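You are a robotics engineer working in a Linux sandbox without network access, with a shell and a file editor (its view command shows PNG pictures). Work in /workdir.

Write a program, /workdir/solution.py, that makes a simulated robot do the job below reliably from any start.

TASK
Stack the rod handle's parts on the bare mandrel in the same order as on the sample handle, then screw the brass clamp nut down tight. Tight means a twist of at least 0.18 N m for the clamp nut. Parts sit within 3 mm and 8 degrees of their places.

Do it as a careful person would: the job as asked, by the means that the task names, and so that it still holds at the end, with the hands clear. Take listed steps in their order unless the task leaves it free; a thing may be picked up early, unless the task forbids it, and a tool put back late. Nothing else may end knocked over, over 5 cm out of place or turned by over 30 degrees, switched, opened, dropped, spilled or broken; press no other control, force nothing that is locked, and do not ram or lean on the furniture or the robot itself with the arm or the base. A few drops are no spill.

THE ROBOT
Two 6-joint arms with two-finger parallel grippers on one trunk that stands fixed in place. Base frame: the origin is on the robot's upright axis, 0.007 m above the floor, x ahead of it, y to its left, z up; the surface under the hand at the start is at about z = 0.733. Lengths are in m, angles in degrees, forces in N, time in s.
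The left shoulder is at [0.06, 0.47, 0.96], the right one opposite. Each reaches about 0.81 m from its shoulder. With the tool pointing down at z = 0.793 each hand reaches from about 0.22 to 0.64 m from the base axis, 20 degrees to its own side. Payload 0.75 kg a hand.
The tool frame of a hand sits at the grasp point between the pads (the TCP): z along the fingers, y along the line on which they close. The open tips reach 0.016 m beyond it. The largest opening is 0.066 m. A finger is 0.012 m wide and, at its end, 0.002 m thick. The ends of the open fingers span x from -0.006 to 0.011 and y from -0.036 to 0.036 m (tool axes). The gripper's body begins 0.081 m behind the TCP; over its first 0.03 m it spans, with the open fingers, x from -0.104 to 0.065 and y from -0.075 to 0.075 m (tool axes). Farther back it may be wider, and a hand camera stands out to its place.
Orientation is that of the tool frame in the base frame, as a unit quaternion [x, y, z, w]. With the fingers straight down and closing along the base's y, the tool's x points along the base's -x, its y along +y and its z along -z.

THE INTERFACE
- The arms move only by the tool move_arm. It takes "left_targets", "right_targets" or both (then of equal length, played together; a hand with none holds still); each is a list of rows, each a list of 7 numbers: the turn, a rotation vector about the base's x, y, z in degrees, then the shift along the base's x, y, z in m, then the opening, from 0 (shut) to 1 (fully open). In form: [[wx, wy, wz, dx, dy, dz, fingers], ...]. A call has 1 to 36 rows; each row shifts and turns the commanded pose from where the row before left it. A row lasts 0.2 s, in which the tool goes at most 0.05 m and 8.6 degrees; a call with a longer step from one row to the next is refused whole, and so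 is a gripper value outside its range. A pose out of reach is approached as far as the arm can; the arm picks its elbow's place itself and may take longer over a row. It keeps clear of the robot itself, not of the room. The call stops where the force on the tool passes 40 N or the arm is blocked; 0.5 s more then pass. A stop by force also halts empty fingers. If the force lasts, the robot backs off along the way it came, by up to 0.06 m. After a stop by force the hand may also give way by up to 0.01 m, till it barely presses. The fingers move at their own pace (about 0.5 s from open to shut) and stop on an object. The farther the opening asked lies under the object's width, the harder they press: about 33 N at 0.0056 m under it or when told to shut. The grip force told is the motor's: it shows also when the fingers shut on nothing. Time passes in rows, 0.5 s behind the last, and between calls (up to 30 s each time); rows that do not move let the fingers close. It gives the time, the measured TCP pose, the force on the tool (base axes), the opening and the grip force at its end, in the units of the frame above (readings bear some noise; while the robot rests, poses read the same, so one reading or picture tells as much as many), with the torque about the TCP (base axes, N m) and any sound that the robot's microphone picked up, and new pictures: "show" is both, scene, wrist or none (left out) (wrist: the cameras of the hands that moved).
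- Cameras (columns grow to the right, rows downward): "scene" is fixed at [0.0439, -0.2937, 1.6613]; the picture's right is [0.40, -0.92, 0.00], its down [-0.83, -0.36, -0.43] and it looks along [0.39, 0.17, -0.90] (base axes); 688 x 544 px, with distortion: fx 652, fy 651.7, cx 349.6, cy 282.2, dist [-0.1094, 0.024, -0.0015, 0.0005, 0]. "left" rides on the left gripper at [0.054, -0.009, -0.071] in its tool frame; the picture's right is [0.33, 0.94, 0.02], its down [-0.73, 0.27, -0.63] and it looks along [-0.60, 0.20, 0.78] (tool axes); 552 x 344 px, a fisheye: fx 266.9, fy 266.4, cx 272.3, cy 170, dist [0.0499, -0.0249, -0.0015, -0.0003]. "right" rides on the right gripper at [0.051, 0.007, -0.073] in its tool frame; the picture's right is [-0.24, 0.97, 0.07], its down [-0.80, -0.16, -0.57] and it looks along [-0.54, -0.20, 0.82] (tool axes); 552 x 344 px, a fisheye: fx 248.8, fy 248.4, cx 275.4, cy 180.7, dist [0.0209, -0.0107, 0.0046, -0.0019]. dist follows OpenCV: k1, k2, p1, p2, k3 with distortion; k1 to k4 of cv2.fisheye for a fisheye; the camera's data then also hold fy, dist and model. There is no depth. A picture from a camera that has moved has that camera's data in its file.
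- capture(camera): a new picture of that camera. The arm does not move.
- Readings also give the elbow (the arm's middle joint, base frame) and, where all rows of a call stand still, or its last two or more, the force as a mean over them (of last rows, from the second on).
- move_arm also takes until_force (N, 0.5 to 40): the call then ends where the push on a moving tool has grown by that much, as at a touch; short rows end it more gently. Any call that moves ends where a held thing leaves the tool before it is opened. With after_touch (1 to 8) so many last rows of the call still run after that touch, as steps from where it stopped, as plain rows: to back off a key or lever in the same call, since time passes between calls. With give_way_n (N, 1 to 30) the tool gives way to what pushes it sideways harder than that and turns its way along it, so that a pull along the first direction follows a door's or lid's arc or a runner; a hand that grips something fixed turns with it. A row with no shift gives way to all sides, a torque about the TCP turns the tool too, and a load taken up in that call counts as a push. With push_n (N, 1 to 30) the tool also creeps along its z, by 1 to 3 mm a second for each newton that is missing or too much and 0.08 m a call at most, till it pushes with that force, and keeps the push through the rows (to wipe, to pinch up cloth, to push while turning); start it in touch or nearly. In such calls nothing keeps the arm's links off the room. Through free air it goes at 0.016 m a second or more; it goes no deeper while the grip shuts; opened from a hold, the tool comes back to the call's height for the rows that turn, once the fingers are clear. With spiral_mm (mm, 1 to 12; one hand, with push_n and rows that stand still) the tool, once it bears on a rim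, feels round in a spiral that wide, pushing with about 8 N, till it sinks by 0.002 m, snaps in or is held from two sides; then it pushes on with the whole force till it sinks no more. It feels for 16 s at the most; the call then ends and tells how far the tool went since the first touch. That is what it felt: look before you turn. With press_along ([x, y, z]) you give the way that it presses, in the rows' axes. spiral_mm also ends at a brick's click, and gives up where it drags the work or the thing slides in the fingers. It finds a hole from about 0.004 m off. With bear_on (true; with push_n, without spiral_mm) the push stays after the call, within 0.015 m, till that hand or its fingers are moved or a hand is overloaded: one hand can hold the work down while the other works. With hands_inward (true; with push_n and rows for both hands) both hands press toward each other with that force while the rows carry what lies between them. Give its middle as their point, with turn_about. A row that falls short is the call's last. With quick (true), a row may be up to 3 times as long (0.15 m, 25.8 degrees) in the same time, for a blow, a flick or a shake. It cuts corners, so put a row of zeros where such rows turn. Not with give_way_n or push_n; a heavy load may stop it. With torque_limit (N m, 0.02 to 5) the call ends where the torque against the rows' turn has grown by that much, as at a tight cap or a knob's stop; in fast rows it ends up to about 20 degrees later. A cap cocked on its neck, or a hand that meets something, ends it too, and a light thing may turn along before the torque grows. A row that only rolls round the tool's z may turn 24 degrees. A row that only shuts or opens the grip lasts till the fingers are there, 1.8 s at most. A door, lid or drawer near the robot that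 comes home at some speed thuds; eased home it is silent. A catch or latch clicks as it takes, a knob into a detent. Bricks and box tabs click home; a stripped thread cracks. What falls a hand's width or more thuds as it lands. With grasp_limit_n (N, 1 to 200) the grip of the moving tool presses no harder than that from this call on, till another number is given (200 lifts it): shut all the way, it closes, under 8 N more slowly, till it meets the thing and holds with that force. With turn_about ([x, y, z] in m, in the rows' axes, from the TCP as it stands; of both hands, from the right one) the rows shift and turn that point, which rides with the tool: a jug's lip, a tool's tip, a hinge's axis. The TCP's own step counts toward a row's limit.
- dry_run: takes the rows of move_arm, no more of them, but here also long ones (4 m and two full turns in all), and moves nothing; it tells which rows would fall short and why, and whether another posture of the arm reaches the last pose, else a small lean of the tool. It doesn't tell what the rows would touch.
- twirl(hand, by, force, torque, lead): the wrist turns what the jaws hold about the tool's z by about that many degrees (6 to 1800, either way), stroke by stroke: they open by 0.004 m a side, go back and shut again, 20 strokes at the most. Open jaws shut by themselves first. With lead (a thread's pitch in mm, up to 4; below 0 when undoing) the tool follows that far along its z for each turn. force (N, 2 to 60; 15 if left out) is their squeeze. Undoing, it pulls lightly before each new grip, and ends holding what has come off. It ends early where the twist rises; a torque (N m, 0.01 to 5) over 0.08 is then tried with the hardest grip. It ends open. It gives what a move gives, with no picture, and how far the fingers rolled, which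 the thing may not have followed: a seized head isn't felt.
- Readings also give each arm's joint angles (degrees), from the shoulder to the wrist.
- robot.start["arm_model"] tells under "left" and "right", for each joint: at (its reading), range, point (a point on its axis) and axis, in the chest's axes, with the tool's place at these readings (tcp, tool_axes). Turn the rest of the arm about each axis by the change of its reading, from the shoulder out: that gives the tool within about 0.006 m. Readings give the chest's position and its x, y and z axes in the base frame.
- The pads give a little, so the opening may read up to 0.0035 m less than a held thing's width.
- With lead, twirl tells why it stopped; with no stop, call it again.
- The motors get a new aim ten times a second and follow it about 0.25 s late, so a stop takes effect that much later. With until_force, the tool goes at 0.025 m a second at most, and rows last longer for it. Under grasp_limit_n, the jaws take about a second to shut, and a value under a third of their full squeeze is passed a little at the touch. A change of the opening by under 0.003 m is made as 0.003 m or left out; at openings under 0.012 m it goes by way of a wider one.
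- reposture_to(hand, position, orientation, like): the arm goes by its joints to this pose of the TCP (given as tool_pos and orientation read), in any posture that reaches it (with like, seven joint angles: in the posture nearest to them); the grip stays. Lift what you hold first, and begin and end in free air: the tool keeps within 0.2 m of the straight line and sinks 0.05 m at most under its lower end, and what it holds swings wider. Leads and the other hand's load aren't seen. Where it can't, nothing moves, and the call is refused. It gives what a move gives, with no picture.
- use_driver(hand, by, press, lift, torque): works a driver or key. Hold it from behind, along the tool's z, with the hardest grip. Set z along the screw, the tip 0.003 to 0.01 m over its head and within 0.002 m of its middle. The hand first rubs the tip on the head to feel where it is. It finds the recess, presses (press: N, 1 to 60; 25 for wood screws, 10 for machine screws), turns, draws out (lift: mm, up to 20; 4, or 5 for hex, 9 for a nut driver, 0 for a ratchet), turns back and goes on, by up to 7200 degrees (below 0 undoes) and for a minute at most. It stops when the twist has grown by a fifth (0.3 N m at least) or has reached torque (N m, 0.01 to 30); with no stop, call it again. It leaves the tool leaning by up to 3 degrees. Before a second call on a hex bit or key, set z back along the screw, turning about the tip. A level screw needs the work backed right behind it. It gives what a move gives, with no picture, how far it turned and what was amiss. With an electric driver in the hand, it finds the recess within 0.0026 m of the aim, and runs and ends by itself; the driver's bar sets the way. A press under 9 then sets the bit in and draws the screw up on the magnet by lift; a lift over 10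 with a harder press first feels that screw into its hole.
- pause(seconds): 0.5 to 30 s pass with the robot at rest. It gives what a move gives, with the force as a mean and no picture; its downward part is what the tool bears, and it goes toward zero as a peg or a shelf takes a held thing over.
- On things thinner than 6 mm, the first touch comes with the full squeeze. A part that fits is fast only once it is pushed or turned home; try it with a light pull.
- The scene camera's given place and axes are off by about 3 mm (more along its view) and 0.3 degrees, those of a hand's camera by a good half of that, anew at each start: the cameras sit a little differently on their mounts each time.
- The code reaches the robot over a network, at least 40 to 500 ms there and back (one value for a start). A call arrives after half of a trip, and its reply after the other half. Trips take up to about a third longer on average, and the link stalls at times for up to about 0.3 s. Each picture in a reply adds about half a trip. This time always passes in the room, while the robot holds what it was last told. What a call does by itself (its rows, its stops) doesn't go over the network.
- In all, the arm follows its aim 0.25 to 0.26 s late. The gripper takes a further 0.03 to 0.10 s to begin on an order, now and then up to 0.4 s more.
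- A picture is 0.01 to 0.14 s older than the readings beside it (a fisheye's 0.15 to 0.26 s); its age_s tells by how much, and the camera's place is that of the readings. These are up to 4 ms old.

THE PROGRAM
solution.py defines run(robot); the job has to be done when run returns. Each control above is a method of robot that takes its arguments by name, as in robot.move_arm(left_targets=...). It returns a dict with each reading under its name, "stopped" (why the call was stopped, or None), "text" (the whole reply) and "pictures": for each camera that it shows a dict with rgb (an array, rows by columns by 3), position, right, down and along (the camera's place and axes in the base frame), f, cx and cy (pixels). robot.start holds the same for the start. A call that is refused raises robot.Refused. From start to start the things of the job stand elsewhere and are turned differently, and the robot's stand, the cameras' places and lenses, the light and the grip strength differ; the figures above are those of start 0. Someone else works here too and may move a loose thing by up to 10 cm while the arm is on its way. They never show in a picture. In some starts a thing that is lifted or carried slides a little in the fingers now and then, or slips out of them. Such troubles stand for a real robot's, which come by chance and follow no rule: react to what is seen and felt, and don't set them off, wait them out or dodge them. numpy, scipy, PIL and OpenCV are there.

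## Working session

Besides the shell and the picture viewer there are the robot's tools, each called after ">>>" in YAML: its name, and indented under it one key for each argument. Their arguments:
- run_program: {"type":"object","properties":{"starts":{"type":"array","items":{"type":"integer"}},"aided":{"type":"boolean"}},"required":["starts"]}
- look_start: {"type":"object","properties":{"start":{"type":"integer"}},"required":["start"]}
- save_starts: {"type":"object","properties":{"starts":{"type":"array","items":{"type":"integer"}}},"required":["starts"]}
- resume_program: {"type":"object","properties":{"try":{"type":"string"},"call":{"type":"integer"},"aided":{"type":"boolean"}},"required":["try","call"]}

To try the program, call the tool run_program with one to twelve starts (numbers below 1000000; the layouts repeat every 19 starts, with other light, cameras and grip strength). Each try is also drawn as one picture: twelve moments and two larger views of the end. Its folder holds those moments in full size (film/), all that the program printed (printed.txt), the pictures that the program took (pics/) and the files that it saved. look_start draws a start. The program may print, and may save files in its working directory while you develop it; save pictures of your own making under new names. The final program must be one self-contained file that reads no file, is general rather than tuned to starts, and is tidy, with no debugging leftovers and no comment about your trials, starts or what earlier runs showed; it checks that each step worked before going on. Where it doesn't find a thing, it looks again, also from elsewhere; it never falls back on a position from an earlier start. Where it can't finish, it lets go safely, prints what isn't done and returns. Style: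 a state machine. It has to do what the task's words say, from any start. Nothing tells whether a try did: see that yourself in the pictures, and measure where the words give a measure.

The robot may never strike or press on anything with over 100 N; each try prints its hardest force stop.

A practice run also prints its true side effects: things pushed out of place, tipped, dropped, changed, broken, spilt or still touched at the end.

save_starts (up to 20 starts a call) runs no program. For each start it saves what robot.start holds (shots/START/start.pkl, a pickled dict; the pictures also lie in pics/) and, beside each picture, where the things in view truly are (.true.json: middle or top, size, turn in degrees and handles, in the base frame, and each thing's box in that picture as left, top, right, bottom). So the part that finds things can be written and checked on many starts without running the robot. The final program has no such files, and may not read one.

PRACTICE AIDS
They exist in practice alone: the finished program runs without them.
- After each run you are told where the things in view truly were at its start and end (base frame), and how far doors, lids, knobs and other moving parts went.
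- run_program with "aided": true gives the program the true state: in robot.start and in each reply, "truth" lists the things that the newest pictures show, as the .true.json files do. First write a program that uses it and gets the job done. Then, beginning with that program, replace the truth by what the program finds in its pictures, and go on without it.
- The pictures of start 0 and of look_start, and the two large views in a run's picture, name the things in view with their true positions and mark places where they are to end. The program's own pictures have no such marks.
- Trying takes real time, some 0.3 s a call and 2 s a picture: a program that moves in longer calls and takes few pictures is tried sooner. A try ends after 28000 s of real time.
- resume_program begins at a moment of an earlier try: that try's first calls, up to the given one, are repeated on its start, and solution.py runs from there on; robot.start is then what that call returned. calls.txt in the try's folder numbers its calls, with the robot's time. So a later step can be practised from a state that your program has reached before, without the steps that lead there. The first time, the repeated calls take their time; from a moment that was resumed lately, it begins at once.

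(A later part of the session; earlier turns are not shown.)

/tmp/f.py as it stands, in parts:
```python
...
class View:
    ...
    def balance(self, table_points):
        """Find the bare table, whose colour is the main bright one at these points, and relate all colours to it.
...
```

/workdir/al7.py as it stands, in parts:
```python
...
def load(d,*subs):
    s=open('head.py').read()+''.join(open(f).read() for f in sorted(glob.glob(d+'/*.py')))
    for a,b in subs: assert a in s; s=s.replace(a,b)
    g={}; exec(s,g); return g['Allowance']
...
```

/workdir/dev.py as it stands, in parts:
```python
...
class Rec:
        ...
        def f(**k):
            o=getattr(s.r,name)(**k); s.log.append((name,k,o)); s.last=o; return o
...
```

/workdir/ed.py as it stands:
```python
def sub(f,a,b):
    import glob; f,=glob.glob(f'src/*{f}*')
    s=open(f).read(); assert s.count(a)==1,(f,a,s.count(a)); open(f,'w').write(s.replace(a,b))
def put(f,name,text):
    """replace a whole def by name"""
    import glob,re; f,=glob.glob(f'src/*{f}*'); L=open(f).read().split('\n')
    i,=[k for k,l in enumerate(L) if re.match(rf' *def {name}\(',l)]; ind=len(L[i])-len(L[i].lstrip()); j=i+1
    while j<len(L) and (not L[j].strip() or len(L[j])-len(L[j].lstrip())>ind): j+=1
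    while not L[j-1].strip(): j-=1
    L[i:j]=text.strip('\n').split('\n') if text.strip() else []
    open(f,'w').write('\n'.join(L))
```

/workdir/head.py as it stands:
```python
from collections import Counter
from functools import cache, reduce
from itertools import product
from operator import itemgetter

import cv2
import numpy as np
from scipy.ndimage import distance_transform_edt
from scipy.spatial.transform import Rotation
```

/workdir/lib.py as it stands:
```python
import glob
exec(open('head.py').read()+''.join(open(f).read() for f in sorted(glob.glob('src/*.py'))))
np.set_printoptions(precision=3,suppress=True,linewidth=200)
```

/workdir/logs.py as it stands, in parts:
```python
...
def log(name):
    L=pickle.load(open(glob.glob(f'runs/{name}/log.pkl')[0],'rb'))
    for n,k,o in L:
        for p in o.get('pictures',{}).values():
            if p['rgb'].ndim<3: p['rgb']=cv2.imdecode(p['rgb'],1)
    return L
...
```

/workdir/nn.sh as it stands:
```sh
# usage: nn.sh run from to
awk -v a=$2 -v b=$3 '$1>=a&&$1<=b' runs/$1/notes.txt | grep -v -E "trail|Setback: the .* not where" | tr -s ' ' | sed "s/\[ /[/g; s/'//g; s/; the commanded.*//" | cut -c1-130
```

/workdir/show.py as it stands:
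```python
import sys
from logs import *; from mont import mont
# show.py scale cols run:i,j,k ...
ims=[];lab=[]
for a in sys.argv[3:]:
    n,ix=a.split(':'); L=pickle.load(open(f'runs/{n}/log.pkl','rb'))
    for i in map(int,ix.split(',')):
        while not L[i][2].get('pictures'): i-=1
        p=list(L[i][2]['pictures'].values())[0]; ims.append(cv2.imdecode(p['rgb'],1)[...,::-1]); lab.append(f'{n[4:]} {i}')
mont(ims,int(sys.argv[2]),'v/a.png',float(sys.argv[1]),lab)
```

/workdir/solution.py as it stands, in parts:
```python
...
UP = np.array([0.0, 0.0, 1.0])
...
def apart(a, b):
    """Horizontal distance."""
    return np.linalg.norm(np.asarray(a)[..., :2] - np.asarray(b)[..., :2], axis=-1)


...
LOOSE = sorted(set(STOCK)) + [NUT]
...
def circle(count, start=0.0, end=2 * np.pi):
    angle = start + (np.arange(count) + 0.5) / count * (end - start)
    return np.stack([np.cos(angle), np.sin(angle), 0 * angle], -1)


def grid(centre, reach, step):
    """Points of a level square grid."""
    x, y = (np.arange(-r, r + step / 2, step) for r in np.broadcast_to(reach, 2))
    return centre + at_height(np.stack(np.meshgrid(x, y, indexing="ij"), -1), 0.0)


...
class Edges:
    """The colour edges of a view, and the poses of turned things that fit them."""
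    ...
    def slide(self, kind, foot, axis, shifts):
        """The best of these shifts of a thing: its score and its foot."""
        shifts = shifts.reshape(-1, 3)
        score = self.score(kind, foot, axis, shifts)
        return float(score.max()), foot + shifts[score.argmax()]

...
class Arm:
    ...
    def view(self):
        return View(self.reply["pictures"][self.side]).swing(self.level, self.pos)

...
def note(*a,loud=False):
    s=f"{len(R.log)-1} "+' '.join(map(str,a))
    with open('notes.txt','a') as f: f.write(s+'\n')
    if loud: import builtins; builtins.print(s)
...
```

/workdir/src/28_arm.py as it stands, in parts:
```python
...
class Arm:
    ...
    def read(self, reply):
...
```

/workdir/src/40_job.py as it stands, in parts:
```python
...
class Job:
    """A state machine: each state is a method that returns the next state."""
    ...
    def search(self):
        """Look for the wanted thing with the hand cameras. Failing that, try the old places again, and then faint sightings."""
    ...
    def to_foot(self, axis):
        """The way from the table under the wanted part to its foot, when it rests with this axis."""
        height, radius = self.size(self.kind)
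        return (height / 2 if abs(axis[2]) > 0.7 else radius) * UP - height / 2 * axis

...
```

```bash
cd /workdir && sh nn.sh 059_start139 0 125 | grep -v -E "regain" | cut -c1-110 | head -90; python show.py 0.7 4 059_start139:61,62,63,67,71,72,73,74
```

```text
4 search 0.24 0.14 []
9 votes [10. 6. 0.] 0.49
9 tip [491.8 240.5 980.6] scale 0.955 table 0.7369 [1.2 -2.8 -0. ] [-28. 0.] [-1.4 0.1 1.5 -2.2 0.8 1.5 -0.7 0
12 votes [2.5 -1.5 0. ] 0.59
12 again [2.5 -1.4 -0.3]
15 rehearse [494.4 239.2 980.4] rod [-1.1 1.1 243.4] stray [-0.3 -0.2 -0. ] False 0.63
18 sample [380.2 278.7 738. ] 0.45 True
19 sample [380.9 276.7 738. ] 0.5 True
21 butt ring right [543.6 -18.1] [79. 30.] 0.002 0.039
22 part [2.6 30.7 -79.6] dz 12 [1.6 -0.7] 1.0 0.64
22 kinds {butt: 0.51}
22 close in 0.004 0.06
23 part [0.7 -3.5 -38. ] dz 9 [1.4 -0.6] 0.8 0.59
23 kinds {butt: 0.51}
34 touch True -2.2 [1.3 -0.3 -0.8] 0.88
34 off [1.4 -1.6 -3. ] 4.4
35 held [1.5 -0.7 2.8] [0.9 -1.6] 0.81 0.027
36 put down [390. 4.] [133. 29.] 29
52 fallen [404. 2. 736.9] 0.66
52 butt ring left [397.3 5.4] [-6. 0.] 0.015 0.023
53 part [0.8 4.8 -109.5] dz 10 [-1.2 -0.8] 1.0 0.91
53 kinds {butt: 0.77, reel: 0.44}
53 close in 0.011 0.05
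54 part [-0.1 -4.2 -40.3] dz 8 [-3.1 -0.1] 0.99 0.93
54 kinds {butt: 0.84, reel: 0.23}
67 touch True -2.7 [14.1 8.3 -12.6] 0.18
67 Setback: the fingers do not get round the butt ring
71 fallen [412. -66. 736.9] 0.65
71 butt ring right [403.4 -62.8] [-4. 0.] 0.005 0.029
72 lies [34. 26.4 -122.8] -3 [0. 0. 100.] 1.0 [1.32, 1.34, 0.96, 0.94, 0.85, 1.34, 1.3, 1.84]
72 clear 0.97
72 close in 0.041 0.054
73 lies [2.1 3.1 -48.7] 1 [0. 0. 100.] 1.0 [1.24, 1.32, 0.9, 1.26, 0.83, 0.77, 1.32, 1.82]
73 clear 0.98
74 part [-37.7 -24.7 -107.9] dz 12 [0.2 1.9] 0.99 0.93
74 part [-1.4 2.7 -121.5] dz -1 [0. 0.9] 1.0 0.0
74 kinds {burl: 0.66, red : 0.27, clam: 0.46}
78 fallen [676. -62. 736.9] 0.01
78 butt ring left [463.2 62.9] [-177. 0.] 0.01 0.028
80 lies [-9.8 -5.3 -83. ] 31 [0. 0. 100.] 0.63 [0.73, 0.73, 0.74, 0.88, 0.75, 0.79, 0.85, 1.3]
80 clear 0.82
84 fallen [624. 152. 736.9] 0.0
84 butt ring left [423. 92.3] [-64. 5.] 0.025 0.026
85 lies [6.6 -72.6 -145.6] -24 [-56.1 82.8 0. ] 0.83 [1.54, 1.35, 1.48, 1.51, 1.09, 1.0, 1.04, 0.51]
85 clear 0.67
85 close in 0.055 0.021
86 lies [1.3 7.5 -33.6] -7 [0. 0. 100.] 0.83 [0.84, 0.89, 1.26, 0.87, 0.82, 0.93, 0.82, 1.68]
86 clear 0.97
87 part [51.7 2.1 -126.5] dz -6 [0.3 0.4] 0.42 0.1
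87 part [7.8 -22.2 -138.1] dz -18 [-2.4 1.5] 0.78 0.0
91 fallen [626. 152. 736.9] 0.0
91 butt ring left [371.3 358.5] [-38. 5.] 0.011 0.012
92 lies [29. 12.6 -120.1] 0 [-100. -2.6 0. ] 0.51 [0.78, 0.59, 0.81, 0.83, 0.87, 0.86, 0.74, 0.6]
92 clear 0.54
96 fallen [460. 38. 736.9] 0.01
97 search 0.36 0.27 [(0.54, array([604.5, 332. ]))]
97 butt ring left [604.5 332. ] [22. 0.] 0.011 0.068
98 lies [21.1 -13.4 -119. ] -1 [-20.5 97.9 0. ] 0.63 [1.08, 0.78, 1.01, 0.88, 0.77, 1.02, 1.06, 0.58]
98 clear 0.69
98 close in 0.02 0.069
99 Setback: stopped in row 6 (left hand): the force on the tool passed its limit at 40 N (the readings
103 fallen [396. 202. 736.9] 0.05
103 butt ring left [604.5 330.4] [22. 0.] 0.01 0.067
104 lies [22.2 -12.3 -119.6] 0 [-21.7 97.6 0. ] 0.65 [0.79, 1.0, 0.86, 1.09, 0.85, 1.03, 1.07, 0.62]
104 clear 0.7
104 close in 0.019 0.068
105 Setback: the hand has met something
109 fallen [690. -64. 736.9] 0.01
109 butt ring left [604.1 332.6] [22. 0.] 0.012 0.069
110 lies [28.9 -11. -137.5] -15 [-19.8 98. 0. ] 0.61 [0.73, 0.72, 1.05, 0.74, 0.78, 0.98, 1.04, 0.61]
110 clear 0.63
114 fallen [400. 208. 736.9] 0.01
115 search 0.36 0.27 [(0.34, array([613.9, 352.9]))]
116 search 0.42 0.12 [(0.49, array([490. , 47.8]))]
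116 butt ring left [490. 47.8] [-14. 10.] -0.01 0.003
117 lies [18.4 7.9 -88.7] 28 [0. 0. 100.] 0.89 [0.86, 0.77, 0.88, 0.91, 0.85, 0.84, 0.81, 1.71]
117 clear 0.86
117 close in 0.021 -0.004
118 lies [-3. -2.8 -44.6] 36 [0. 0. 100.] 0.66 [0.89, 0.88, 0.92, 0.94, 0.85, 0.87, 0.87, 1.4]
118 clear 0.92
122 fallen [652. -50. 736.9] 0.0
123 search 0.42 0.12 [(0.31, array([613.9, 352.9]))]
125 search 0.42 -0.12 [(0.39, array([319.7, -44.8]))]
```

View /workdir/v/a.png

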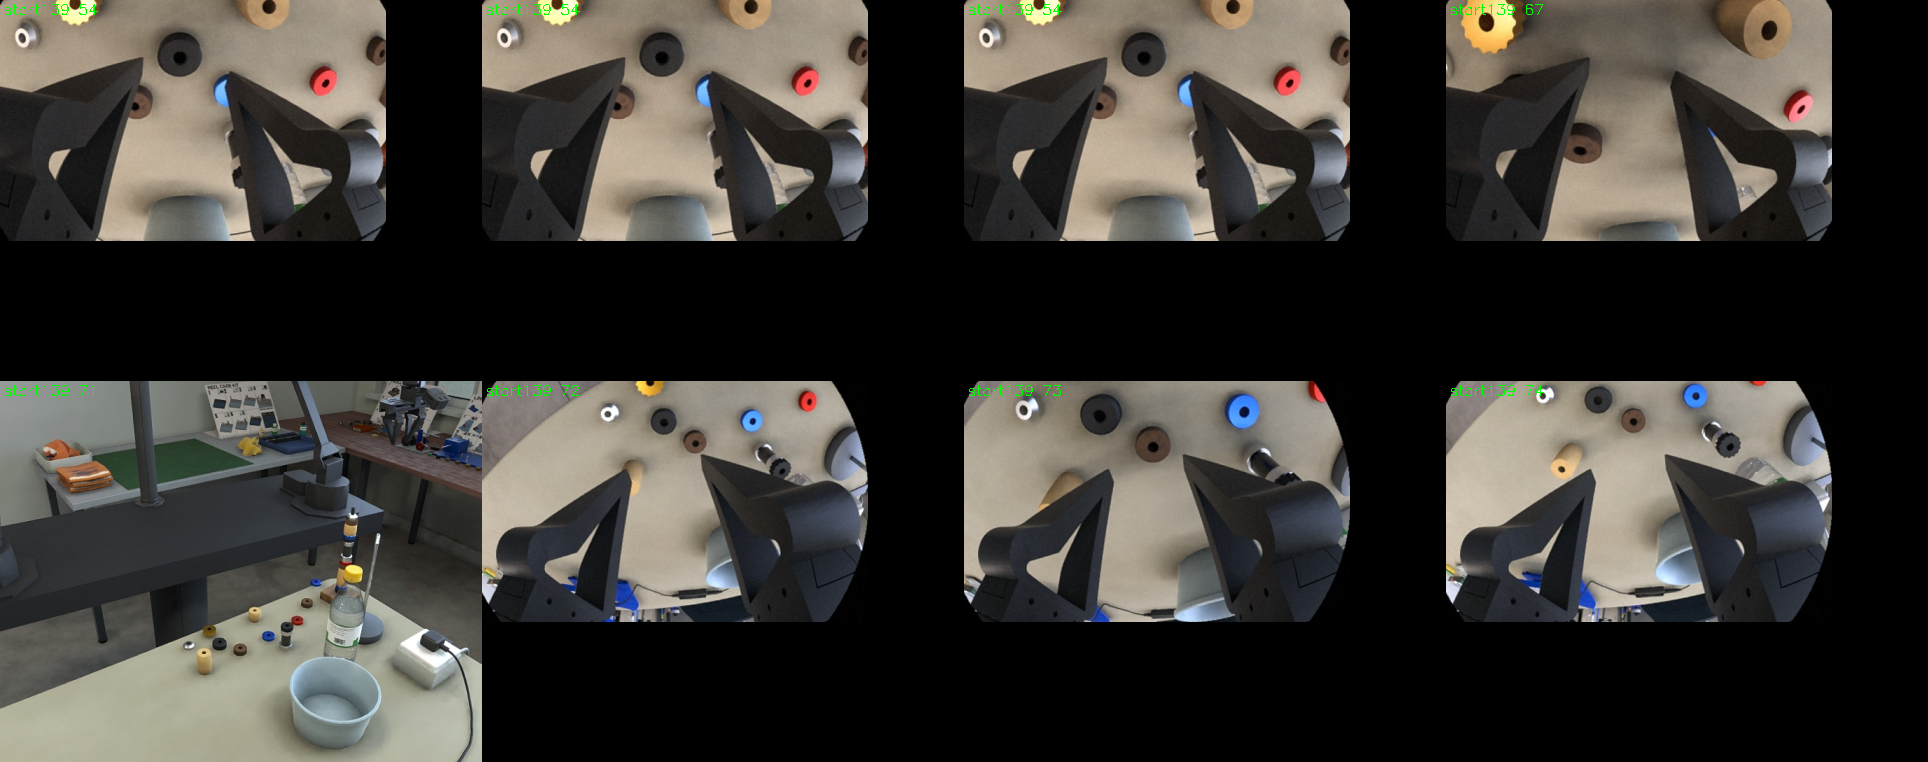

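```bash
cd /workdir && sh nn.sh 059_start139 207 218 | grep -v -E "regain|clear" | cut -c1-100; sh nn.sh 059_start139 248 262 | grep -v -E "regain|clear" | cut -c1-100; python - <<'E'
import pickle
L=pickle.load(open('runs/059_start139/log.pkl','rb'))
for i in (212,255): print([l for l in L[i][2]['text'].split('\n') if 'reach' in l or 'joint' in l or 'tool_pos' in l])
E
echo; sh nn.sh 059_start144 0 13; sh nn.sh 059_start144 14 200 | grep -E "STOPPED|IN |tip \[|Setback|SLID|rehearse"; echo; sh nn.sh 059_start144 620 900 | grep -E "STOPPED|IN |tip \[|Setback|SLID|rehearse| left | right "
```

```text
210 fallen [402. 136. 736.9] 0.01
210 butt ring left [319.7 -44.8] [-63. 0.] 0.014 0.029
211 lies [40.6 -21.7 -122.9] -8 [0. 0. 100.] 0.74 [1.21, 1.29, 1.45, 1.41, 1.28, 1.36, 1.38, 1.57]
211 close in 0.039 0.078
212 Setback: out of reach
216 fallen [626. 152. 736.9] 0.0
216 butt ring left [319.7 -44.8] [-63. 0.] 0.013 0.029
217 lies [43.4 -21.6 -125.5] -7 [0. 0. 100.] 0.72 [1.23, 1.26, 1.33, 1.34, 1.44, 1.46, 1.35, 1.55]
217 close in 0.04 0.078
218 Setback: out of reach
251 fallen [430. -90. 736.9] 0.0
252 search 0.42 -0.12 [(0.39, array([319.7, -44.8]))]
252 butt ring left [319.7 -44.8] [-63. 0.] 0.015 0.029
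254 lies [41.8 -23. -127.3] -6 [0. 0. 100.] 0.72 [1.3, 1.25, 1.19, 1.43, 1.36, 1.45, 1.31, 1.56]
254 close in 0.039 0.036
255 Setback: out of reach
259 fallen [690. -62. 736.9] 0.0
259 butt ring left [319.7 -44.8] [-63. 0.] 0.015 0.029
260 lies [43.2 -19.9 -125.5] -7 [0. 0. 100.] 0.69 [1.28, 1.29, 1.29, 1.41, 1.33, 1.42, 1.39, 1.51]
260 close in 0.039 0.035
261 Setback: out of reach
['left_tool_pos: [0.3321, -0.0546, 0.8532]', 'left_joint angles: [62.2, 67.6, 0.0, 15.9, 1.3, 98.6, -1.1]', 'left hand out of reach, approached as far as the arm can: row 2 (row 2: joint 2 at its end (1 is at the shoulder); short by 0.01 m and 0.0 degrees)', 'right_tool_pos: [0.2449, -0.5432, 1.0713]', 'right_joint angles: [-23.6, -28.1, 0.0, 114.7, 2.0, 96.9, -23.2]', "left joints allow a turn about the tool's z of: [170.0, -170.0]"]
['left_tool_pos: [0.333, -0.0555, 0.8542]', 'left_joint angles: [62.2, 67.3, 0.0, 16.3, 1.2, 98.0, -1.1]', 'left hand out of reach, approached as far as the arm can: row 2 (row 2: joint 2 at its end (1 is at the shoulder); short by 0.006 m and 0.0 degrees)', 'right_tool_pos: [0.2451, -0.5436, 1.0725]', 'right_joint angles: [-23.6, -28.0, 0.0, 114.4, 1.9, 97.1, -23.3]', "left joints allow a turn about the tool's z of: [170.0, -170.0]"]

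4 search 0.24 0.14 []
5 search 0.42 0.12 []
6 regain False 2.7
10 votes [5.5 5. 0. ] 0.39
10 tip [452.1 63. 978.4] scale 1.007 table 0.7447 [0.7 -1.7 0. ] [-46. 10.] [-1.9 1. 0.3 -2.1 1.7 0.9 3.1 -2.6 -0.3] 0.073
13 votes [-2.5 1.5 0. ] 0.45
13 again [-4.5 3.3 4.3]
16 rehearse [447.7 66.4 982.7] rod [-0.6 1.2 238. ] stray [-1.8 1.6 -0. ] False 0.46
55 tip [0.1 0.2 -0. ] [1.1 0. ] False 0.68
61 STOPPED [1.1 3.8 1.5] drop 0.0
62 tip [-0.1 0.3 -0. ] [0.9 0.2] False 0.63
69 STOPPED [0.1 -0.2 0.1] drop 1.5
70 tip [-0.1 0. 0. ] [0.8 0. ] False 0.64
75 STOPPED [-0.8 0.8 -0. ] drop 1.6
76 tip [-0.3 0.3 -0. ] [0.6 0.5] False 0.66
84 STOPPED [1.3 0.2 -0.1] drop 1.5
85 tip [0.5 -0.4 0. ] [1.4 -0.4] False 0.64
93 STOPPED [-0.6 -0.3 0.2] drop 1.5
94 tip [-0.1 0.1 -0. ] [1.3 0.2] False 0.67
101 STOPPED [-1.3 0.4 0.2] drop 1.5
102 tip [-0.2 -0. 0. ] [0.7 0.1] False 0.64
107 STOPPED [1.1 -0.4 0. ] drop 1.6
108 tip [0.2 -0.2 0. ] [1.1 0.3] False 0.65
113 STOPPED [-2. -1.1 0.7] drop 1.6
114 tip [-0.1 0.1 -0. ] [1.2 0.1] False 0.65
120 STOPPED [-2.1 0.3 0.5] drop 1.6
121 tip [0.2 0.1 -0. ] [1.6 -0.1] False 0.67
127 STOPPED [1.4 0.3 0.2] drop 1.7
127 Setback: the butt ring does not go on
145 tip [458.1 58.6 971.1] scale 0.996 table 0.7429 [0.2 -2.6 0. ] [-46. 12.] [-7.5 5.8 9.7 -6.2 5.3 7.4 -4.4 7.3 9.8] 0.079
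151 rehearse [449.1 65.2 981.3] rod [0. 0. 238.3] stray [-1. 1. -0.] True 0.47
167 tip [-0.3 0.7 -0. ] [0. 0.] True 0.59
173 STOPPED [-0. 4.4 3.2] drop 0.0
174 tip [0.5 -0.6 -0. ] [0. 0.] True 0.61
185 IN [-0.2 -0.5 -11.3] drop 3.2

632 tip [0.1 0.2 -0. ] [4.7 -2.9 0. 0. ] False 0.68
642 IN [0.4 -0.5 -9.1] drop 3.2
646 winding check right [341.2 -148.7] [49. 0.] 0.02 0.093
676 winding check left [363.8 -11.7] [-106. 12.] 0.024 0.037
719 tip [-0.4 -0.1 -0. ] [-10. 5.2 -0.6 0. ] False 0.78
731 IN [0.6 -0.6 -8.8] drop 3.2
735 clamp nut right [490. -56.9] [38. 30.] 0.011 0.037
760 clamp nut left [368.1 124.2] [-84. 17.] 0.024 0.031
791 SLID [-0.4 -0.7 1.3]
791 tip [-0. 0. -0.] [-7.2 6. ] True 0.48
810 clamp nut left [357.6 -2.8] [-100. 10.] 0.023 0.034
849 tip [0.3 0.4 -0. ] [0. 0.] True 0.57
859 STOPPED [0.3 -0.7 -6.9] drop 3.2
```

```bash
cd /workdir; grep -n "def find_fallen" -A48 src/40_job.py; grep -n "def examine" -A40 src/40_job.py; grep -n "def missed" -A16 src/40_job.py
```

```text
450:    def find_fallen(self, arm, near, reach, axes):
451-        """Look for the wanted part resting with about one of these axes, and note its axis. Returns the view and its place."""
452-        view, edges = self.look(arm, near)
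453-        shifts, fits = grid(np.zeros(3), reach, 0.001), []
454-        poses = [(*edges.slide(self.kind, near + self.to_foot(axis), axis, shifts), axis) for axis in axes]
455-        for _, foot, axis in sorted(poses, key=lambda pose: pose[0] + (abs(pose[2][2]) > 0.99))[-8:]:
456-            foot, lean, agree = edges.fit(self.kind, *edges.follow(self.kind, foot, axis, 0.003)[:2], lean=0.1)
457-            merit = agree + edges.score(self.kind, foot, lean, np.zeros((1, 3)))[0] + 0.05 * (axis is UP)
458-            fits.append((merit, agree, foot - self.to_foot(lean), axis if abs(axis[2]) > 0.99 else unit(at_height(lean, 0.0))))
459-        _, agree, place, axis = max(fits, key=first)
460-        note("   lies", (place - arm.pos) * 1000, round((place[2] - self.table) * 1000), axis * 100, round(agree, 2), np.round([fit[0] for fit in fits], 2).tolist())
461-        clear = view.share("table", place + circle(24) * np.hypot(*self.size(self.kind)) * 1.3)
462-        note("   clear", round(clear, 2))
463-        if not self.convincing(agree - 0.1) or clear < 0.4 or abs(place[2] - self.table) > 0.03:
464-            raise self.missed()
465-        self.axis = axis
466-        return view, place
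467-
468-    def go_over_part(self):
469-        """Come down to look at the wanted part, standing back from it as far as the camera needs and the room allows."""
470-        arm, way = self.hand, self.grasp_way
471-        over = self.target + max(0.12 * np.cos(np.radians(way[1])) ** 2, 0.08) * UP
472-        places = np.linspace(over, over - arm.stand_back(over, way, self.target) * towards(way[0]), 8)
473-        gaps = self.room.safety(arm.side, places, attitude(*way), arm.opening, self.target)[0]
474-        arm.travel(places[np.logical_and.accumulate(gaps >= min(gaps[0], 0.012))][-1], way, self.ceiling, look=True)
475-        arm.check_free()
476-
477-    def close_in(self, point, height):
478-        """Come down to `height` over this point of the table and look, unless it is another place, with no room."""
479-        arm = self.hand
480-        gap = self.room.safety(arm.side, at_height(point, self.table + height), attitude(*arm.way), arm.opening, self.chosen)[0]
481-        note("   close in", round(apart(point, self.chosen), 3), round(gap, 3))
482-        if apart(point, self.chosen) > 0.03 and gap < -0.004:
483-            raise self.missed()
484-        arm.go(point + height * UP, look=True, **({"until_force": 18} if gap < 0 else {}))
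485-        arm.check_free()
486-
487-    def examine(self):
488-        """See whether a part that may have fallen over stands, lies on its side or is upside down."""
489-        axes = [UP, *circle(24)] + [-UP] * (self.kind in SHINY)
490-        self.go_over_part()
491-        place = self.find_fallen(self.hand, self.target, 0.035, axes)[1]
492-        self.close_in(place, self.size(self.kind)[0] + 0.04)
493-        place = self.find_fallen(self.hand, place, 0.016, axes)[1]
494-        self.target = at_height(place, self.table)
495-        return self.approach if self.axis is UP else self.choose_righting
496-
497-    def choose_righting(self):
498-        """Decide how to take the fallen part, so that it can be stood up again. A plain part may stand on either end.
487:    def examine(self):
488-        """See whether a part that may have fallen over stands, lies on its side or is upside down."""
489-        axes = [UP, *circle(24)] + [-UP] * (self.kind in SHINY)
490-        self.go_over_part()
491-        place = self.find_fallen(self.hand, self.target, 0.035, axes)[1]
492-        self.close_in(place, self.size(self.kind)[0] + 0.04)
493-        place = self.find_fallen(self.hand, place, 0.016, axes)[1]
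494-        self.target = at_height(place, self.table)
495-        return self.approach if self.axis is UP else self.choose_righting
496-
497-    def choose_righting(self):
498-        """Decide how to take the fallen part, so that it can be stood up again. A plain part may stand on either end.
499-
500-        One that lies against something is first carried off by its ends.
501-        """
502-        options = []
503-        for arm, (rank, (sign, tilt)), end in product(self.arms.values(), enumerate(RIGHTING), (1,) if self.kind in SHINY else (1, -1)):
504-            merit, *rest = self.room.grasp(arm.side, self.target, self.opening_for(False), [tilt], tried=self.tried, along=end * sign * self.axis)
505-            options.append((merit - 0.007 * rank, *rest, arm, self.chosen))
506-        for arm, sign in product(self.arms.values(), (1, -1) if abs(self.axis[2]) < 0.7 else ()):
507-            merit, *rest = self.room.grasp(arm.side, self.target, self.opening_for(True), TILTS, tried=self.tried, along=sign * np.cross(UP, self.axis))
508-            options.append((merit - 0.035, *rest, arm, self.chosen))
509-        self.take_best(options)
510-        return self.approach
511-
512-    def grasp_point(self, arm, place):
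513-        """Where the fingertips go so that the fingers lie across the part's middle."""
514-        middle = self.to_foot(self.axis) + self.size(self.kind)[0] / 2 * self.axis
515-        return place + rot(2, np.radians(arm.way[0])) @ [min(middle[2], 0.02) * np.tan(np.radians(arm.way[1])), -arm.middle, 0]
516-
517-    def missed(self):
518-        self.misses.append((self.kind, self.chosen))
519-        return Setback(f"the {self.kind} is not where it was")
520-
521-    def convincing(self, agree):
522-        """Whether this share of fitting edges is enough for the wanted part."""
523-        return agree > (0.38 if self.kind in SHINY else 0.52)
524-
525-    def mistaken(self, view, foot):
526-        """Whether another kind of part, at the distance at which it looks as wide, explains the picture clearly better."""
527-        z, r = outline(self.kind, self.scale)
517:    def missed(self):
518-        self.misses.append((self.kind, self.chosen))
519-        return Setback(f"the {self.kind} is not where it was")
520-
521-    def convincing(self, agree):
522-        """Whether this share of fitting edges is enough for the wanted part."""
523-        return agree > (0.38 if self.kind in SHINY else 0.52)
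524-
525-    def mistaken(self, view, foot):
526-        """Whether another kind of part, at the distance at which it looks as wide, explains the picture clearly better."""
527-        z, r = outline(self.kind, self.scale)
528-        sight, merit = (foot + z[-1] * UP - view.pos) / (r[-1] + r.max()), {}
529-        for kind in LOOSE:
530-            z, r = outline(kind, self.scale)
531-            foot = view.pos + sight * (r[-1] + r.max()) - z[-1] * UP
532-            merit[kind] = view.likeness(kind, foot[None], self.scale)[0] * np.exp(-((foot[2] - self.table) / 0.025) ** 2)
533-        note("      kinds", {k[:4]: round(float(v), 2) for k, v in merit.items() if v > 0.2})
```

```bash
cd /workdir; grep -n "self.things" src/*.py | head -30; grep -n "def search" -A22 src/20_vision.py; grep -n "def apart" -A4 src/10_geometry.py; grep -n "def grid" -A8 src/*.py; grep -n "def slide" -A12 src/25_fit.py; grep -n "    def look" -A10 src/40_job.py; grep -n "out of reach" -B8 -A3 src/28_arm.py | head -80; cat e82.py | head -20
```

```text
src/40_job.py:70:        self.things, self.round = [], 0  # the sightings taken for true; the round of seeking the wanted part
src/40_job.py:195:        self.sightings, self.things = self.spot_parts(view, feet, unseen), []
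src/40_job.py:198:            barred = [f for _, _, f in self.things] + [f for k, f in self.misses if k == kind]
src/40_job.py:201:                self.things.append((score, kind, foot))
src/40_job.py:202:        cylinders = self.fixtures() + [(foot, *self.size(kind)[::-1]) for _, kind, foot in self.things if kind in LOOSE]
src/40_job.py:203:        for _, kind, foot in self.things:
src/40_job.py:208:        things = self.things + [(1, "stand", self.stand), (1, "sample", self.sample)]
src/40_job.py:236:        errors = [known - foot for _, kind, known in self.things if kind in LOOSE
src/40_job.py:251:            note("search", x, y, [(round(s, 2), f[:2] * 1000) for s, k, f in self.things if k == self.kind])
212:    def search(self, kind, feet, scale, least=0.3):
213-        """Places among `feet` where this kind of thing seems to stand, best first, with their scores."""
214-        feet = feet.reshape(-1, 3)
215-        z, r = outline(kind, scale)
216-        feet = feet[self.share(OUTLINES[kind][-1][2], feet[:, None] + circle(3) * 0.72 * r[-1] + z[-1] * UP) > 0.25]
217-        if not len(feet):
218-            return []
219-        score, found = self.likeness(kind, feet, scale), []
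220-        while score.max() > least and len(found) < 6:
221-            best = score.argmax()
222-            near = apart(feet, feet[best]) < 1.5 * r.max()
223-            weight = np.maximum(score - 0.93 * score[best], 0) * near
224-            found.append((float(score[best]), weight @ feet / weight.sum()))
225-            score = score * ~near
226-        return found
65:def apart(a, b):
66-    """Horizontal distance."""
67-    return np.linalg.norm(np.asarray(a)[..., :2] - np.asarray(b)[..., :2], axis=-1)
src/20_vision.py:69:def grid(centre, reach, step):
src/20_vision.py-70-    """Points of a level square grid."""
src/20_vision.py-71-    x, y = (np.arange(-r, r + step / 2, step) for r in np.broadcast_to(reach, 2))
src/20_vision.py-72-    return centre + at_height(np.stack(np.meshgrid(x, y, indexing="ij"), -1), 0.0)
src/20_vision.py-73-
src/20_vision.py-74-
src/20_vision.py-75-class View:
src/20_vision.py-76-    """A picture with its camera."""
src/20_vision.py-77-
97:    def slide(self, kind, foot, axis, shifts):
98-        """The best of these shifts of a thing: its score and its foot."""
99-        shifts = shifts.reshape(-1, 3)
100-        score = self.score(kind, foot, axis, shifts)
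101-        return float(score.max()), foot + shifts[score.argmax()]
102-
103-    def fit(self, kind, foot, axis, lean, rise=0.1, spreads=(3, 3, 2, 2, 1.4, 1, 1, 1)):
104-        """Refine a pose that is known to `lean` (radians) and `rise` (m): foot, axis, share of edges that agree."""
105-        first_foot, first_axis = foot, axis
106-        prior = np.diag(np.array([0.1, 0.1, rise, lean, lean]) ** -2.0)
107-        for spread in spreads:
108-            points, tangents = self.contour(kind, foot, axis)
109-            pixels, normals = self.across(points, tangents)
102:    def look(self, arm, around):
103-        """The hand camera's newest picture, its colours balanced on the table that it shows nearest to `around`."""
104-        view, cells = arm.view(), self.room.cells
105-        far = apart(cells, around) + 0.1 * (self.room.elbow_room == 0) + (view.pick(view.rgb, view.project(cells)).max(-1) == 0)
106-        view.balance(cells[far < np.sort(far, None)[1500]])
107-        return view, Edges(view, self.scale)
108-
109-    # ------------------------------------------------------------ looking over the table
110-
111-    def stack_height(self, parts):
112-        return STACK_BASE * self.scale + sum(self.size(kind)[0] for kind in parts)
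--
770:    def look_for_slipped(self):
771-        """A part that has left the fingers over the mandrel may have slid onto it. Step back and see."""
772-        self.overlook(self.tip)
773-        return self.count_part if self.on_rod() > (-0.3 if self.kind == NUT else 0.1) else self.survey
774-
775-    def count_part(self):
776-        self.stacked.append(self.kind)
777-        self.moved, self.upset, self.round = False, False, 0
778-        return self.survey
779-
780-    # ------------------------------------------------------------ the nut
156-        rows = rows + [rows[-1]] * rest
157-        while rows:
158-            batch, rows = rows[:36], rows[36:]
159-            targets = [np.r_[np.degrees(rotvec(axes @ last_axes.T)), pos - last - FINGERTIP * (axes - last_axes)[:, 2], self.opening / WIDEST].tolist()
160-                       for (last, last_axes), (pos, axes) in zip([(self.aim, self.aim_axes), *batch], batch)]
161-            shown = {"show": "wrist"} if look and not rows else {}
162-            self.read(self.robot.move_arm(**{f"{self.side}_targets": targets}, **shown, **options))
163-            self.aim, self.aim_axes = batch[-1]
164:            if self.reply["stopped"] or "out of reach" in self.reply["text"]:
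165-                self.aim, self.aim_axes, self.slack, self.halted = self.pos, self.axes, np.zeros(6), True
166-                self.way = way_of(self.level @ self.axes, bearing(self.side, self.pos))
167:                raise Halted(self.reply["stopped"] or "out of reach")
168-
169-    def check_free(self):
170-        if self.push > 10:
from ed import *
sub('job','''guesses[1:]):
            raise self.stand_missed()
''','''guesses[1:]):
            self.tip = None
            raise Setback("the stand is not where it was")
''')
sub('job','''            raise self.stand_missed()
''','''            self.misses.append(("stand", self.stand))
            self.stand = None
            raise Setback("the stand is not where it was")
''')
sub('job','''    def stand_missed(self):
        self.misses.append(("stand", self.stand))
        self.stand = self.tip = None
        return Setback("the stand is not where it was")

''','')
```

```bash
cd /workdir; export OMP_NUM_THREADS=1; cat > e83.py <<'EOF'
from ed import *
sub('job','''    def find_fallen(self, arm, near, reach, axes):''','''    def neighbours(self, view):
        """Where this picture shows the parts of other kinds that are known to stand close to the wanted one."""
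        close = [(kind, known) for _, kind, known in self.things if kind in LOOSE and kind != self.kind and 0.02 < apart(known, self.chosen) < 0.08]
        return [foot for kind, known in close for _, foot in view.search(kind, grid(known, 0.02, 0.002), self.scale, 0.5)[:1]]

    def find_fallen(self, arm, near, reach, axes):''')
sub('job','''        shifts, fits = grid(np.zeros(3), reach, 0.001), []
        poses = [(*edges.slide(self.kind, near + self.to_foot(axis)''','''        shifts, fits = grid(np.zeros(3), reach, 0.001), []
        for foot in self.neighbours(view) if reach > 0.03 else ():
            shifts = shifts[apart(near + shifts, foot) > 0.018]
        poses = [(*edges.slide(self.kind, near + self.to_foot(axis)''')
EOF
python e83.py; grep -n "find_fallen" src/40_job.py; python mkfinal.py; cp solution.py final_v5.py; wc -l solution.py; ls -d */ | head -30; ls -ld --time-style=full-iso tries/05[89]* 2>/dev/null | awk '{print $7,$9}'; cat logs.py | head -40; cat state.py | head -30
```

```text
455:    def find_fallen(self, arm, near, reach, axes):
498:        place = self.find_fallen(self.hand, self.target, 0.035, axes)[1]
500:        place = self.find_fallen(self.hand, place, 0.016, axes)[1]
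546:            return *self.find_fallen(arm, near, reach, rot(2, np.radians([-15, 0, 15])) @ self.axis), UP
1782 lines 97513 bytes; longest 155
1781 solution.py
__pycache__/
cases/
pics/
runs/
shots/
src/
src_bak10/
src_bak11/
src_bak12/
src_bak13/
src_bak14/
src_bak15/
src_bak16/
src_bak8/
src_bak9/
start0/
v/
import pickle,glob
import cv2
def log(name):
    L=pickle.load(open(glob.glob(f'runs/{name}/log.pkl')[0],'rb'))
    for n,k,o in L:
        for p in o.get('pictures',{}).values():
            if p['rgb'].ndim<3: p['rgb']=cv2.imdecode(p['rgb'],1)
    return L
def pics(L,cams=('left','right')):
    return [(i,c,p,o) for i,(n,k,o) in enumerate(L) if i for c,p in o.get('pictures',{}).items() if c in cams]
def truth(o):
    t=o['truth']; return t['things'] if isinstance(t,dict) else t
import numpy as np
from scipy.spatial.transform import Rotation as _R
def tipof(o,c): return np.array(o[c+'_tool_pos'])+0.016*_R.from_quat(o[c+'_orientation']).as_matrix()[:,2]
def nearest(o,c): return min((t for t in truth(o) if 'size' in t),key=lambda t:np.linalg.norm((t['centre']-tipof(o,c))[:2]))
def exact(name):
    """log with the lossless pictures"""
    import os
    L=pickle.load(open(f'runs/{name}/log.pkl','rb'))
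    for c in ('scene','left','right'):
        fs=sorted(glob.glob(f'runs/{name}/pics/*_{c}.png'),key=lambda f:int(os.path.basename(f).split('_')[0]))
        ps=[o['pictures'][c] for n,k,o in L if c in o.get('pictures',{})]
        if len(fs)!=len(ps): print('count',c,len(fs),len(ps))
        for j,p in enumerate(ps): p['rgb']=np.ascontiguousarray(cv2.imread(fs[j])[...,::-1]) if j<len(fs) else cv2.imdecode(p['rgb'],1)
    return L
# state.py run call  -> code that restores the job at a state boundary
import sys,base64,pickle,os
name,i=sys.argv[1],int(sys.argv[2])
snaps=pickle.load(open(f'runs/{name}/snaps.pkl','rb')) if os.path.exists(f'runs/{name}/snaps.pkl') else pickle.load(open(f'cases/{name}.pkl','rb'))[1]
key=[k for k in snaps if k[0]==i]
if not key: sys.exit(str([k for k in snaps if abs(k[0]-i)<40]))
print("import base64\nSTATE=pickle.loads(base64.b64decode(%r))\nFIRST=%r"%(base64.b64encode(pickle.dumps(snaps[key[0]])),key[0][1]))
print(key,file=sys.stderr)
```

```bash
cd /workdir; export OMP_NUM_THREADS=1; ls -ld --time-style=+%H:%M runs/05[89]* | awk '{print $6,$7}' | tr '\n' ' '; cat dev.py exp.py | grep -n "STATE\|snaps" ; cat > t_nb.py <<'EOF'
from lib import *
import logs,pickle
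name='059_start139'
snaps=pickle.load(open(f'runs/{name}/snaps.pkl','rb'))
print([k for k in snaps if 64<k[0]<76])
k=[k for k in snaps if 64<k[0]<76 and k[1]=='examine'][0]
s=snaps[k]; print(type(s), list(s)[:60] if isinstance(s,dict) else [type(x) for x in s])
EOF
timeout 60 python t_nb.py
```

```text
15:09 runs/058_start134 14:44 runs/058_start135 14:39 runs/058_start136 14:40 runs/058_start137 14:49 runs/058_start138 14:26 runs/058_start139 14:48 runs/058_start140 14:44 runs/058_start141 14:42 runs/058_start142 14:39 runs/058_start143 14:36 runs/058_start144 14:40 runs/058_start145 15:45 runs/059_start139 16:05 runs/059_start142 16:15 runs/059_start144 33:    R=Rec(robot); print=_print; snaps={}
34:    resumed='STATE' in globals()
39:        for s,a in STATE.pop('arms').items(): vars(job.arms[s]).update(a)
40:        job.worker,job.hand=job.arms[STATE.pop('worker')],job.arms[STATE.pop('hand')]; STATE.pop('setbacks'); vars(job).update(STATE); job.allowance=Allowance(); job.allowance.usual=STATE['belief']; state=getattr(job,FIRST); job.scene=type('V',(),{'field':np.zeros((544,688),np.uint8)}); job.axis=UP if job.axis[2]==1 else job.axis
43:            snaps[len(R.log)-1,state.__name__]=snap(job)
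50:        R.save(); pickle.dump(snaps,open('snaps.pkl','wb'))
[(67, 'recover'), (69, 'survey'), (71, 'choose'), (71, 'examine'), (73, 'approach'), (74, 'recover')]
<class 'dict'> ['table', 'scale', 'order', 'stacked', 'kind', 'sightings', 'misses', 'things', 'round', 'grasp_way', 'tried', 'upset', 'axis', 'moved', 'setbacks', 'tight', 'sample', 'stand', 'tip', 'seated', 'nut_start', 'plumb', 'way', 'rod', 'clarity', 'stand_to_tip', 'soles', 'stray', 'chosen', 'target', 'held', 'seat', 'belief', 'arms', 'worker', 'hand']
```

```bash
cd /workdir; export OMP_NUM_THREADS=1; grep -n "    def view" -A8 src/28_arm.py; cat > t_nb.py <<'EOF'
from lib import *
import logs,pickle
name='059_start139'
snaps=pickle.load(open(f'runs/{name}/snaps.pkl','rb'))
S=snaps[71,'examine']; L=logs.log(name)
class R: start=L[0][2]; Refused=Exception
job=Job(R()); S2=snaps[73,'approach']
for s,a in S2['arms'].items(): vars(job.arms[s]).update(a)
S.pop('arms'); job.worker,job.hand=job.arms[S.pop('worker')],job.arms[S.pop('hand')]; vars(job).update(S)
o=L[72][2]; arm=job.hand; arm.read(o); view=arm.view()
print(job.kind, job.chosen.round(3), [(k,f.round(3)) for _,k,f in job.things if apart(f,job.chosen)<0.08])
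view.balance(grid(job.chosen,0.09,0.004).reshape(-1,3))
print(job.neighbours(view), view.search(job.kind,grid(job.chosen,0.03,0.002),job.scale), S2['target'])
EOF
timeout 60 python t_nb.py
```

```text
114:    def view(self):
115-        return View(self.reply["pictures"][self.side]).swing(self.level, self.pos)
116-
117-    def stand_back(self, pos, way, point):
118-        """How far the hand has to stand back from `pos` for its camera to have `point` well in view."""
119-        eye, inward = [self.eye, self.inward] @ attitude(*way).T
120-        return max((pos + eye - point) @ inward / (towards(way[0]) @ inward), 0)
121-
122-    def relevel(self, view, upright, *points):
butt ring [ 0.403 -0.063  0.737] [('butt ring', array([ 0.403, -0.063,  0.737])), ('clamp nut', array([ 0.359, -0.065,  0.737])), ('long cork', array([ 0.454, -0.121,  0.737])), ('burl ring', array([ 0.439, -0.033,  0.737])), ('winding check', array([ 0.374, -0.12 ,  0.737]))]
[array([ 0.357, -0.069,  0.737]), array([ 0.37 , -0.127,  0.737])] [(0.8810221910263409, array([ 0.401, -0.067,  0.737]))] [ 0.438 -0.038  0.737]
```

```bash
cd /workdir; export OMP_NUM_THREADS=1; cat > e84.py <<'EOF'
from ed import *
sub('job','''    def neighbours(self, view):
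        """Where this picture shows the parts of other kinds that are known to stand close to the wanted one."""
        close = [(kind, known) for _, kind, known in self.things if kind in LOOSE and kind != self.kind and 0.02 < apart(known, self.chosen) < 0.08]
        return [foot for kind, known in close for _, foot in view.search(kind, grid(known, 0.02, 0.002), self.scale, 0.5)[:1]]

''','')
sub('job','''        shifts, fits = grid(np.zeros(3), reach, 0.001), []
        for foot in self.neighbours(view) if reach > 0.03 else ():
            shifts = shifts[apart(near + shifts, foot) > 0.018]
''','''        if reach > 0.03:                 # where the part's colours show it plainly, keep the search off its neighbours
            for _, foot in view.search(self.kind, grid(near, 0.03, 0.002), self.scale, 0.75)[:1]:
                near, reach = foot, 0.018
        shifts, fits = grid(np.zeros(3), reach, 0.001), []
''')
EOF
python e84.py; python mkfinal.py; cp solution.py final_v5.py
sed -i '$d' t_nb.py; cat >> t_nb.py <<'EOF'
job.look=lambda a,n:(view,Edges(view,job.scale))
print(job.find_fallen(arm,job.target,0.035,[UP,*circle(24),-UP])[1],job.axis)
EOF
timeout 60 python t_nb.py; python -c "import solution"
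```

```text
1778 lines 97220 bytes; longest 155
butt ring [ 0.403 -0.063  0.737] [('butt ring', array([ 0.403, -0.063,  0.737])), ('clamp nut', array([ 0.359, -0.065,  0.737])), ('long cork', array([ 0.454, -0.121,  0.737])), ('burl ring', array([ 0.439, -0.033,  0.737])), ('winding check', array([ 0.374, -0.12 ,  0.737]))]
Traceback (most recent call last):
  File "/workdir/t_nb.py", line 14, in <module>
    print(job.find_fallen(arm,job.target,0.035,[UP,*circle(24),-UP])[1],job.axis)
          ~~~~~~~~~~~~~~~^^^^^^^^^^^^^^^^^^^^^^^^^^^^^^^^^^^^^^^^^^^
  File "<string>", line 1349, in find_fallen
NameError: name 'note' is not defined. Did you mean: 'None'?
```

```bash
cd /workdir; export OMP_NUM_THREADS=1; sed -i '1a import lib; lib.note=print' t_nb.py; sed -i 's/^import lib; lib.note=print/Job.find_fallen.__globals__["note"]=print/' t_nb.py; timeout 60 python t_nb.py; grep -c "note(" solution.py
```

```text
butt ring [ 0.403 -0.063  0.737] [('butt ring', array([ 0.403, -0.063,  0.737])), ('clamp nut', array([ 0.359, -0.065,  0.737])), ('long cork', array([ 0.454, -0.121,  0.737])), ('burl ring', array([ 0.439, -0.033,  0.737])), ('winding check', array([ 0.374, -0.12 ,  0.737]))]
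   lies [  -4.747   -2.164 -108.302] 11 [  0.   0. 100.] 1.0 [0.9, 0.81, 0.84, 0.81, 0.94, 0.97, 1.81, 1.87]
   clear 0.97
[ 0.398 -0.067  0.748] [0. 0. 1.]
0
```

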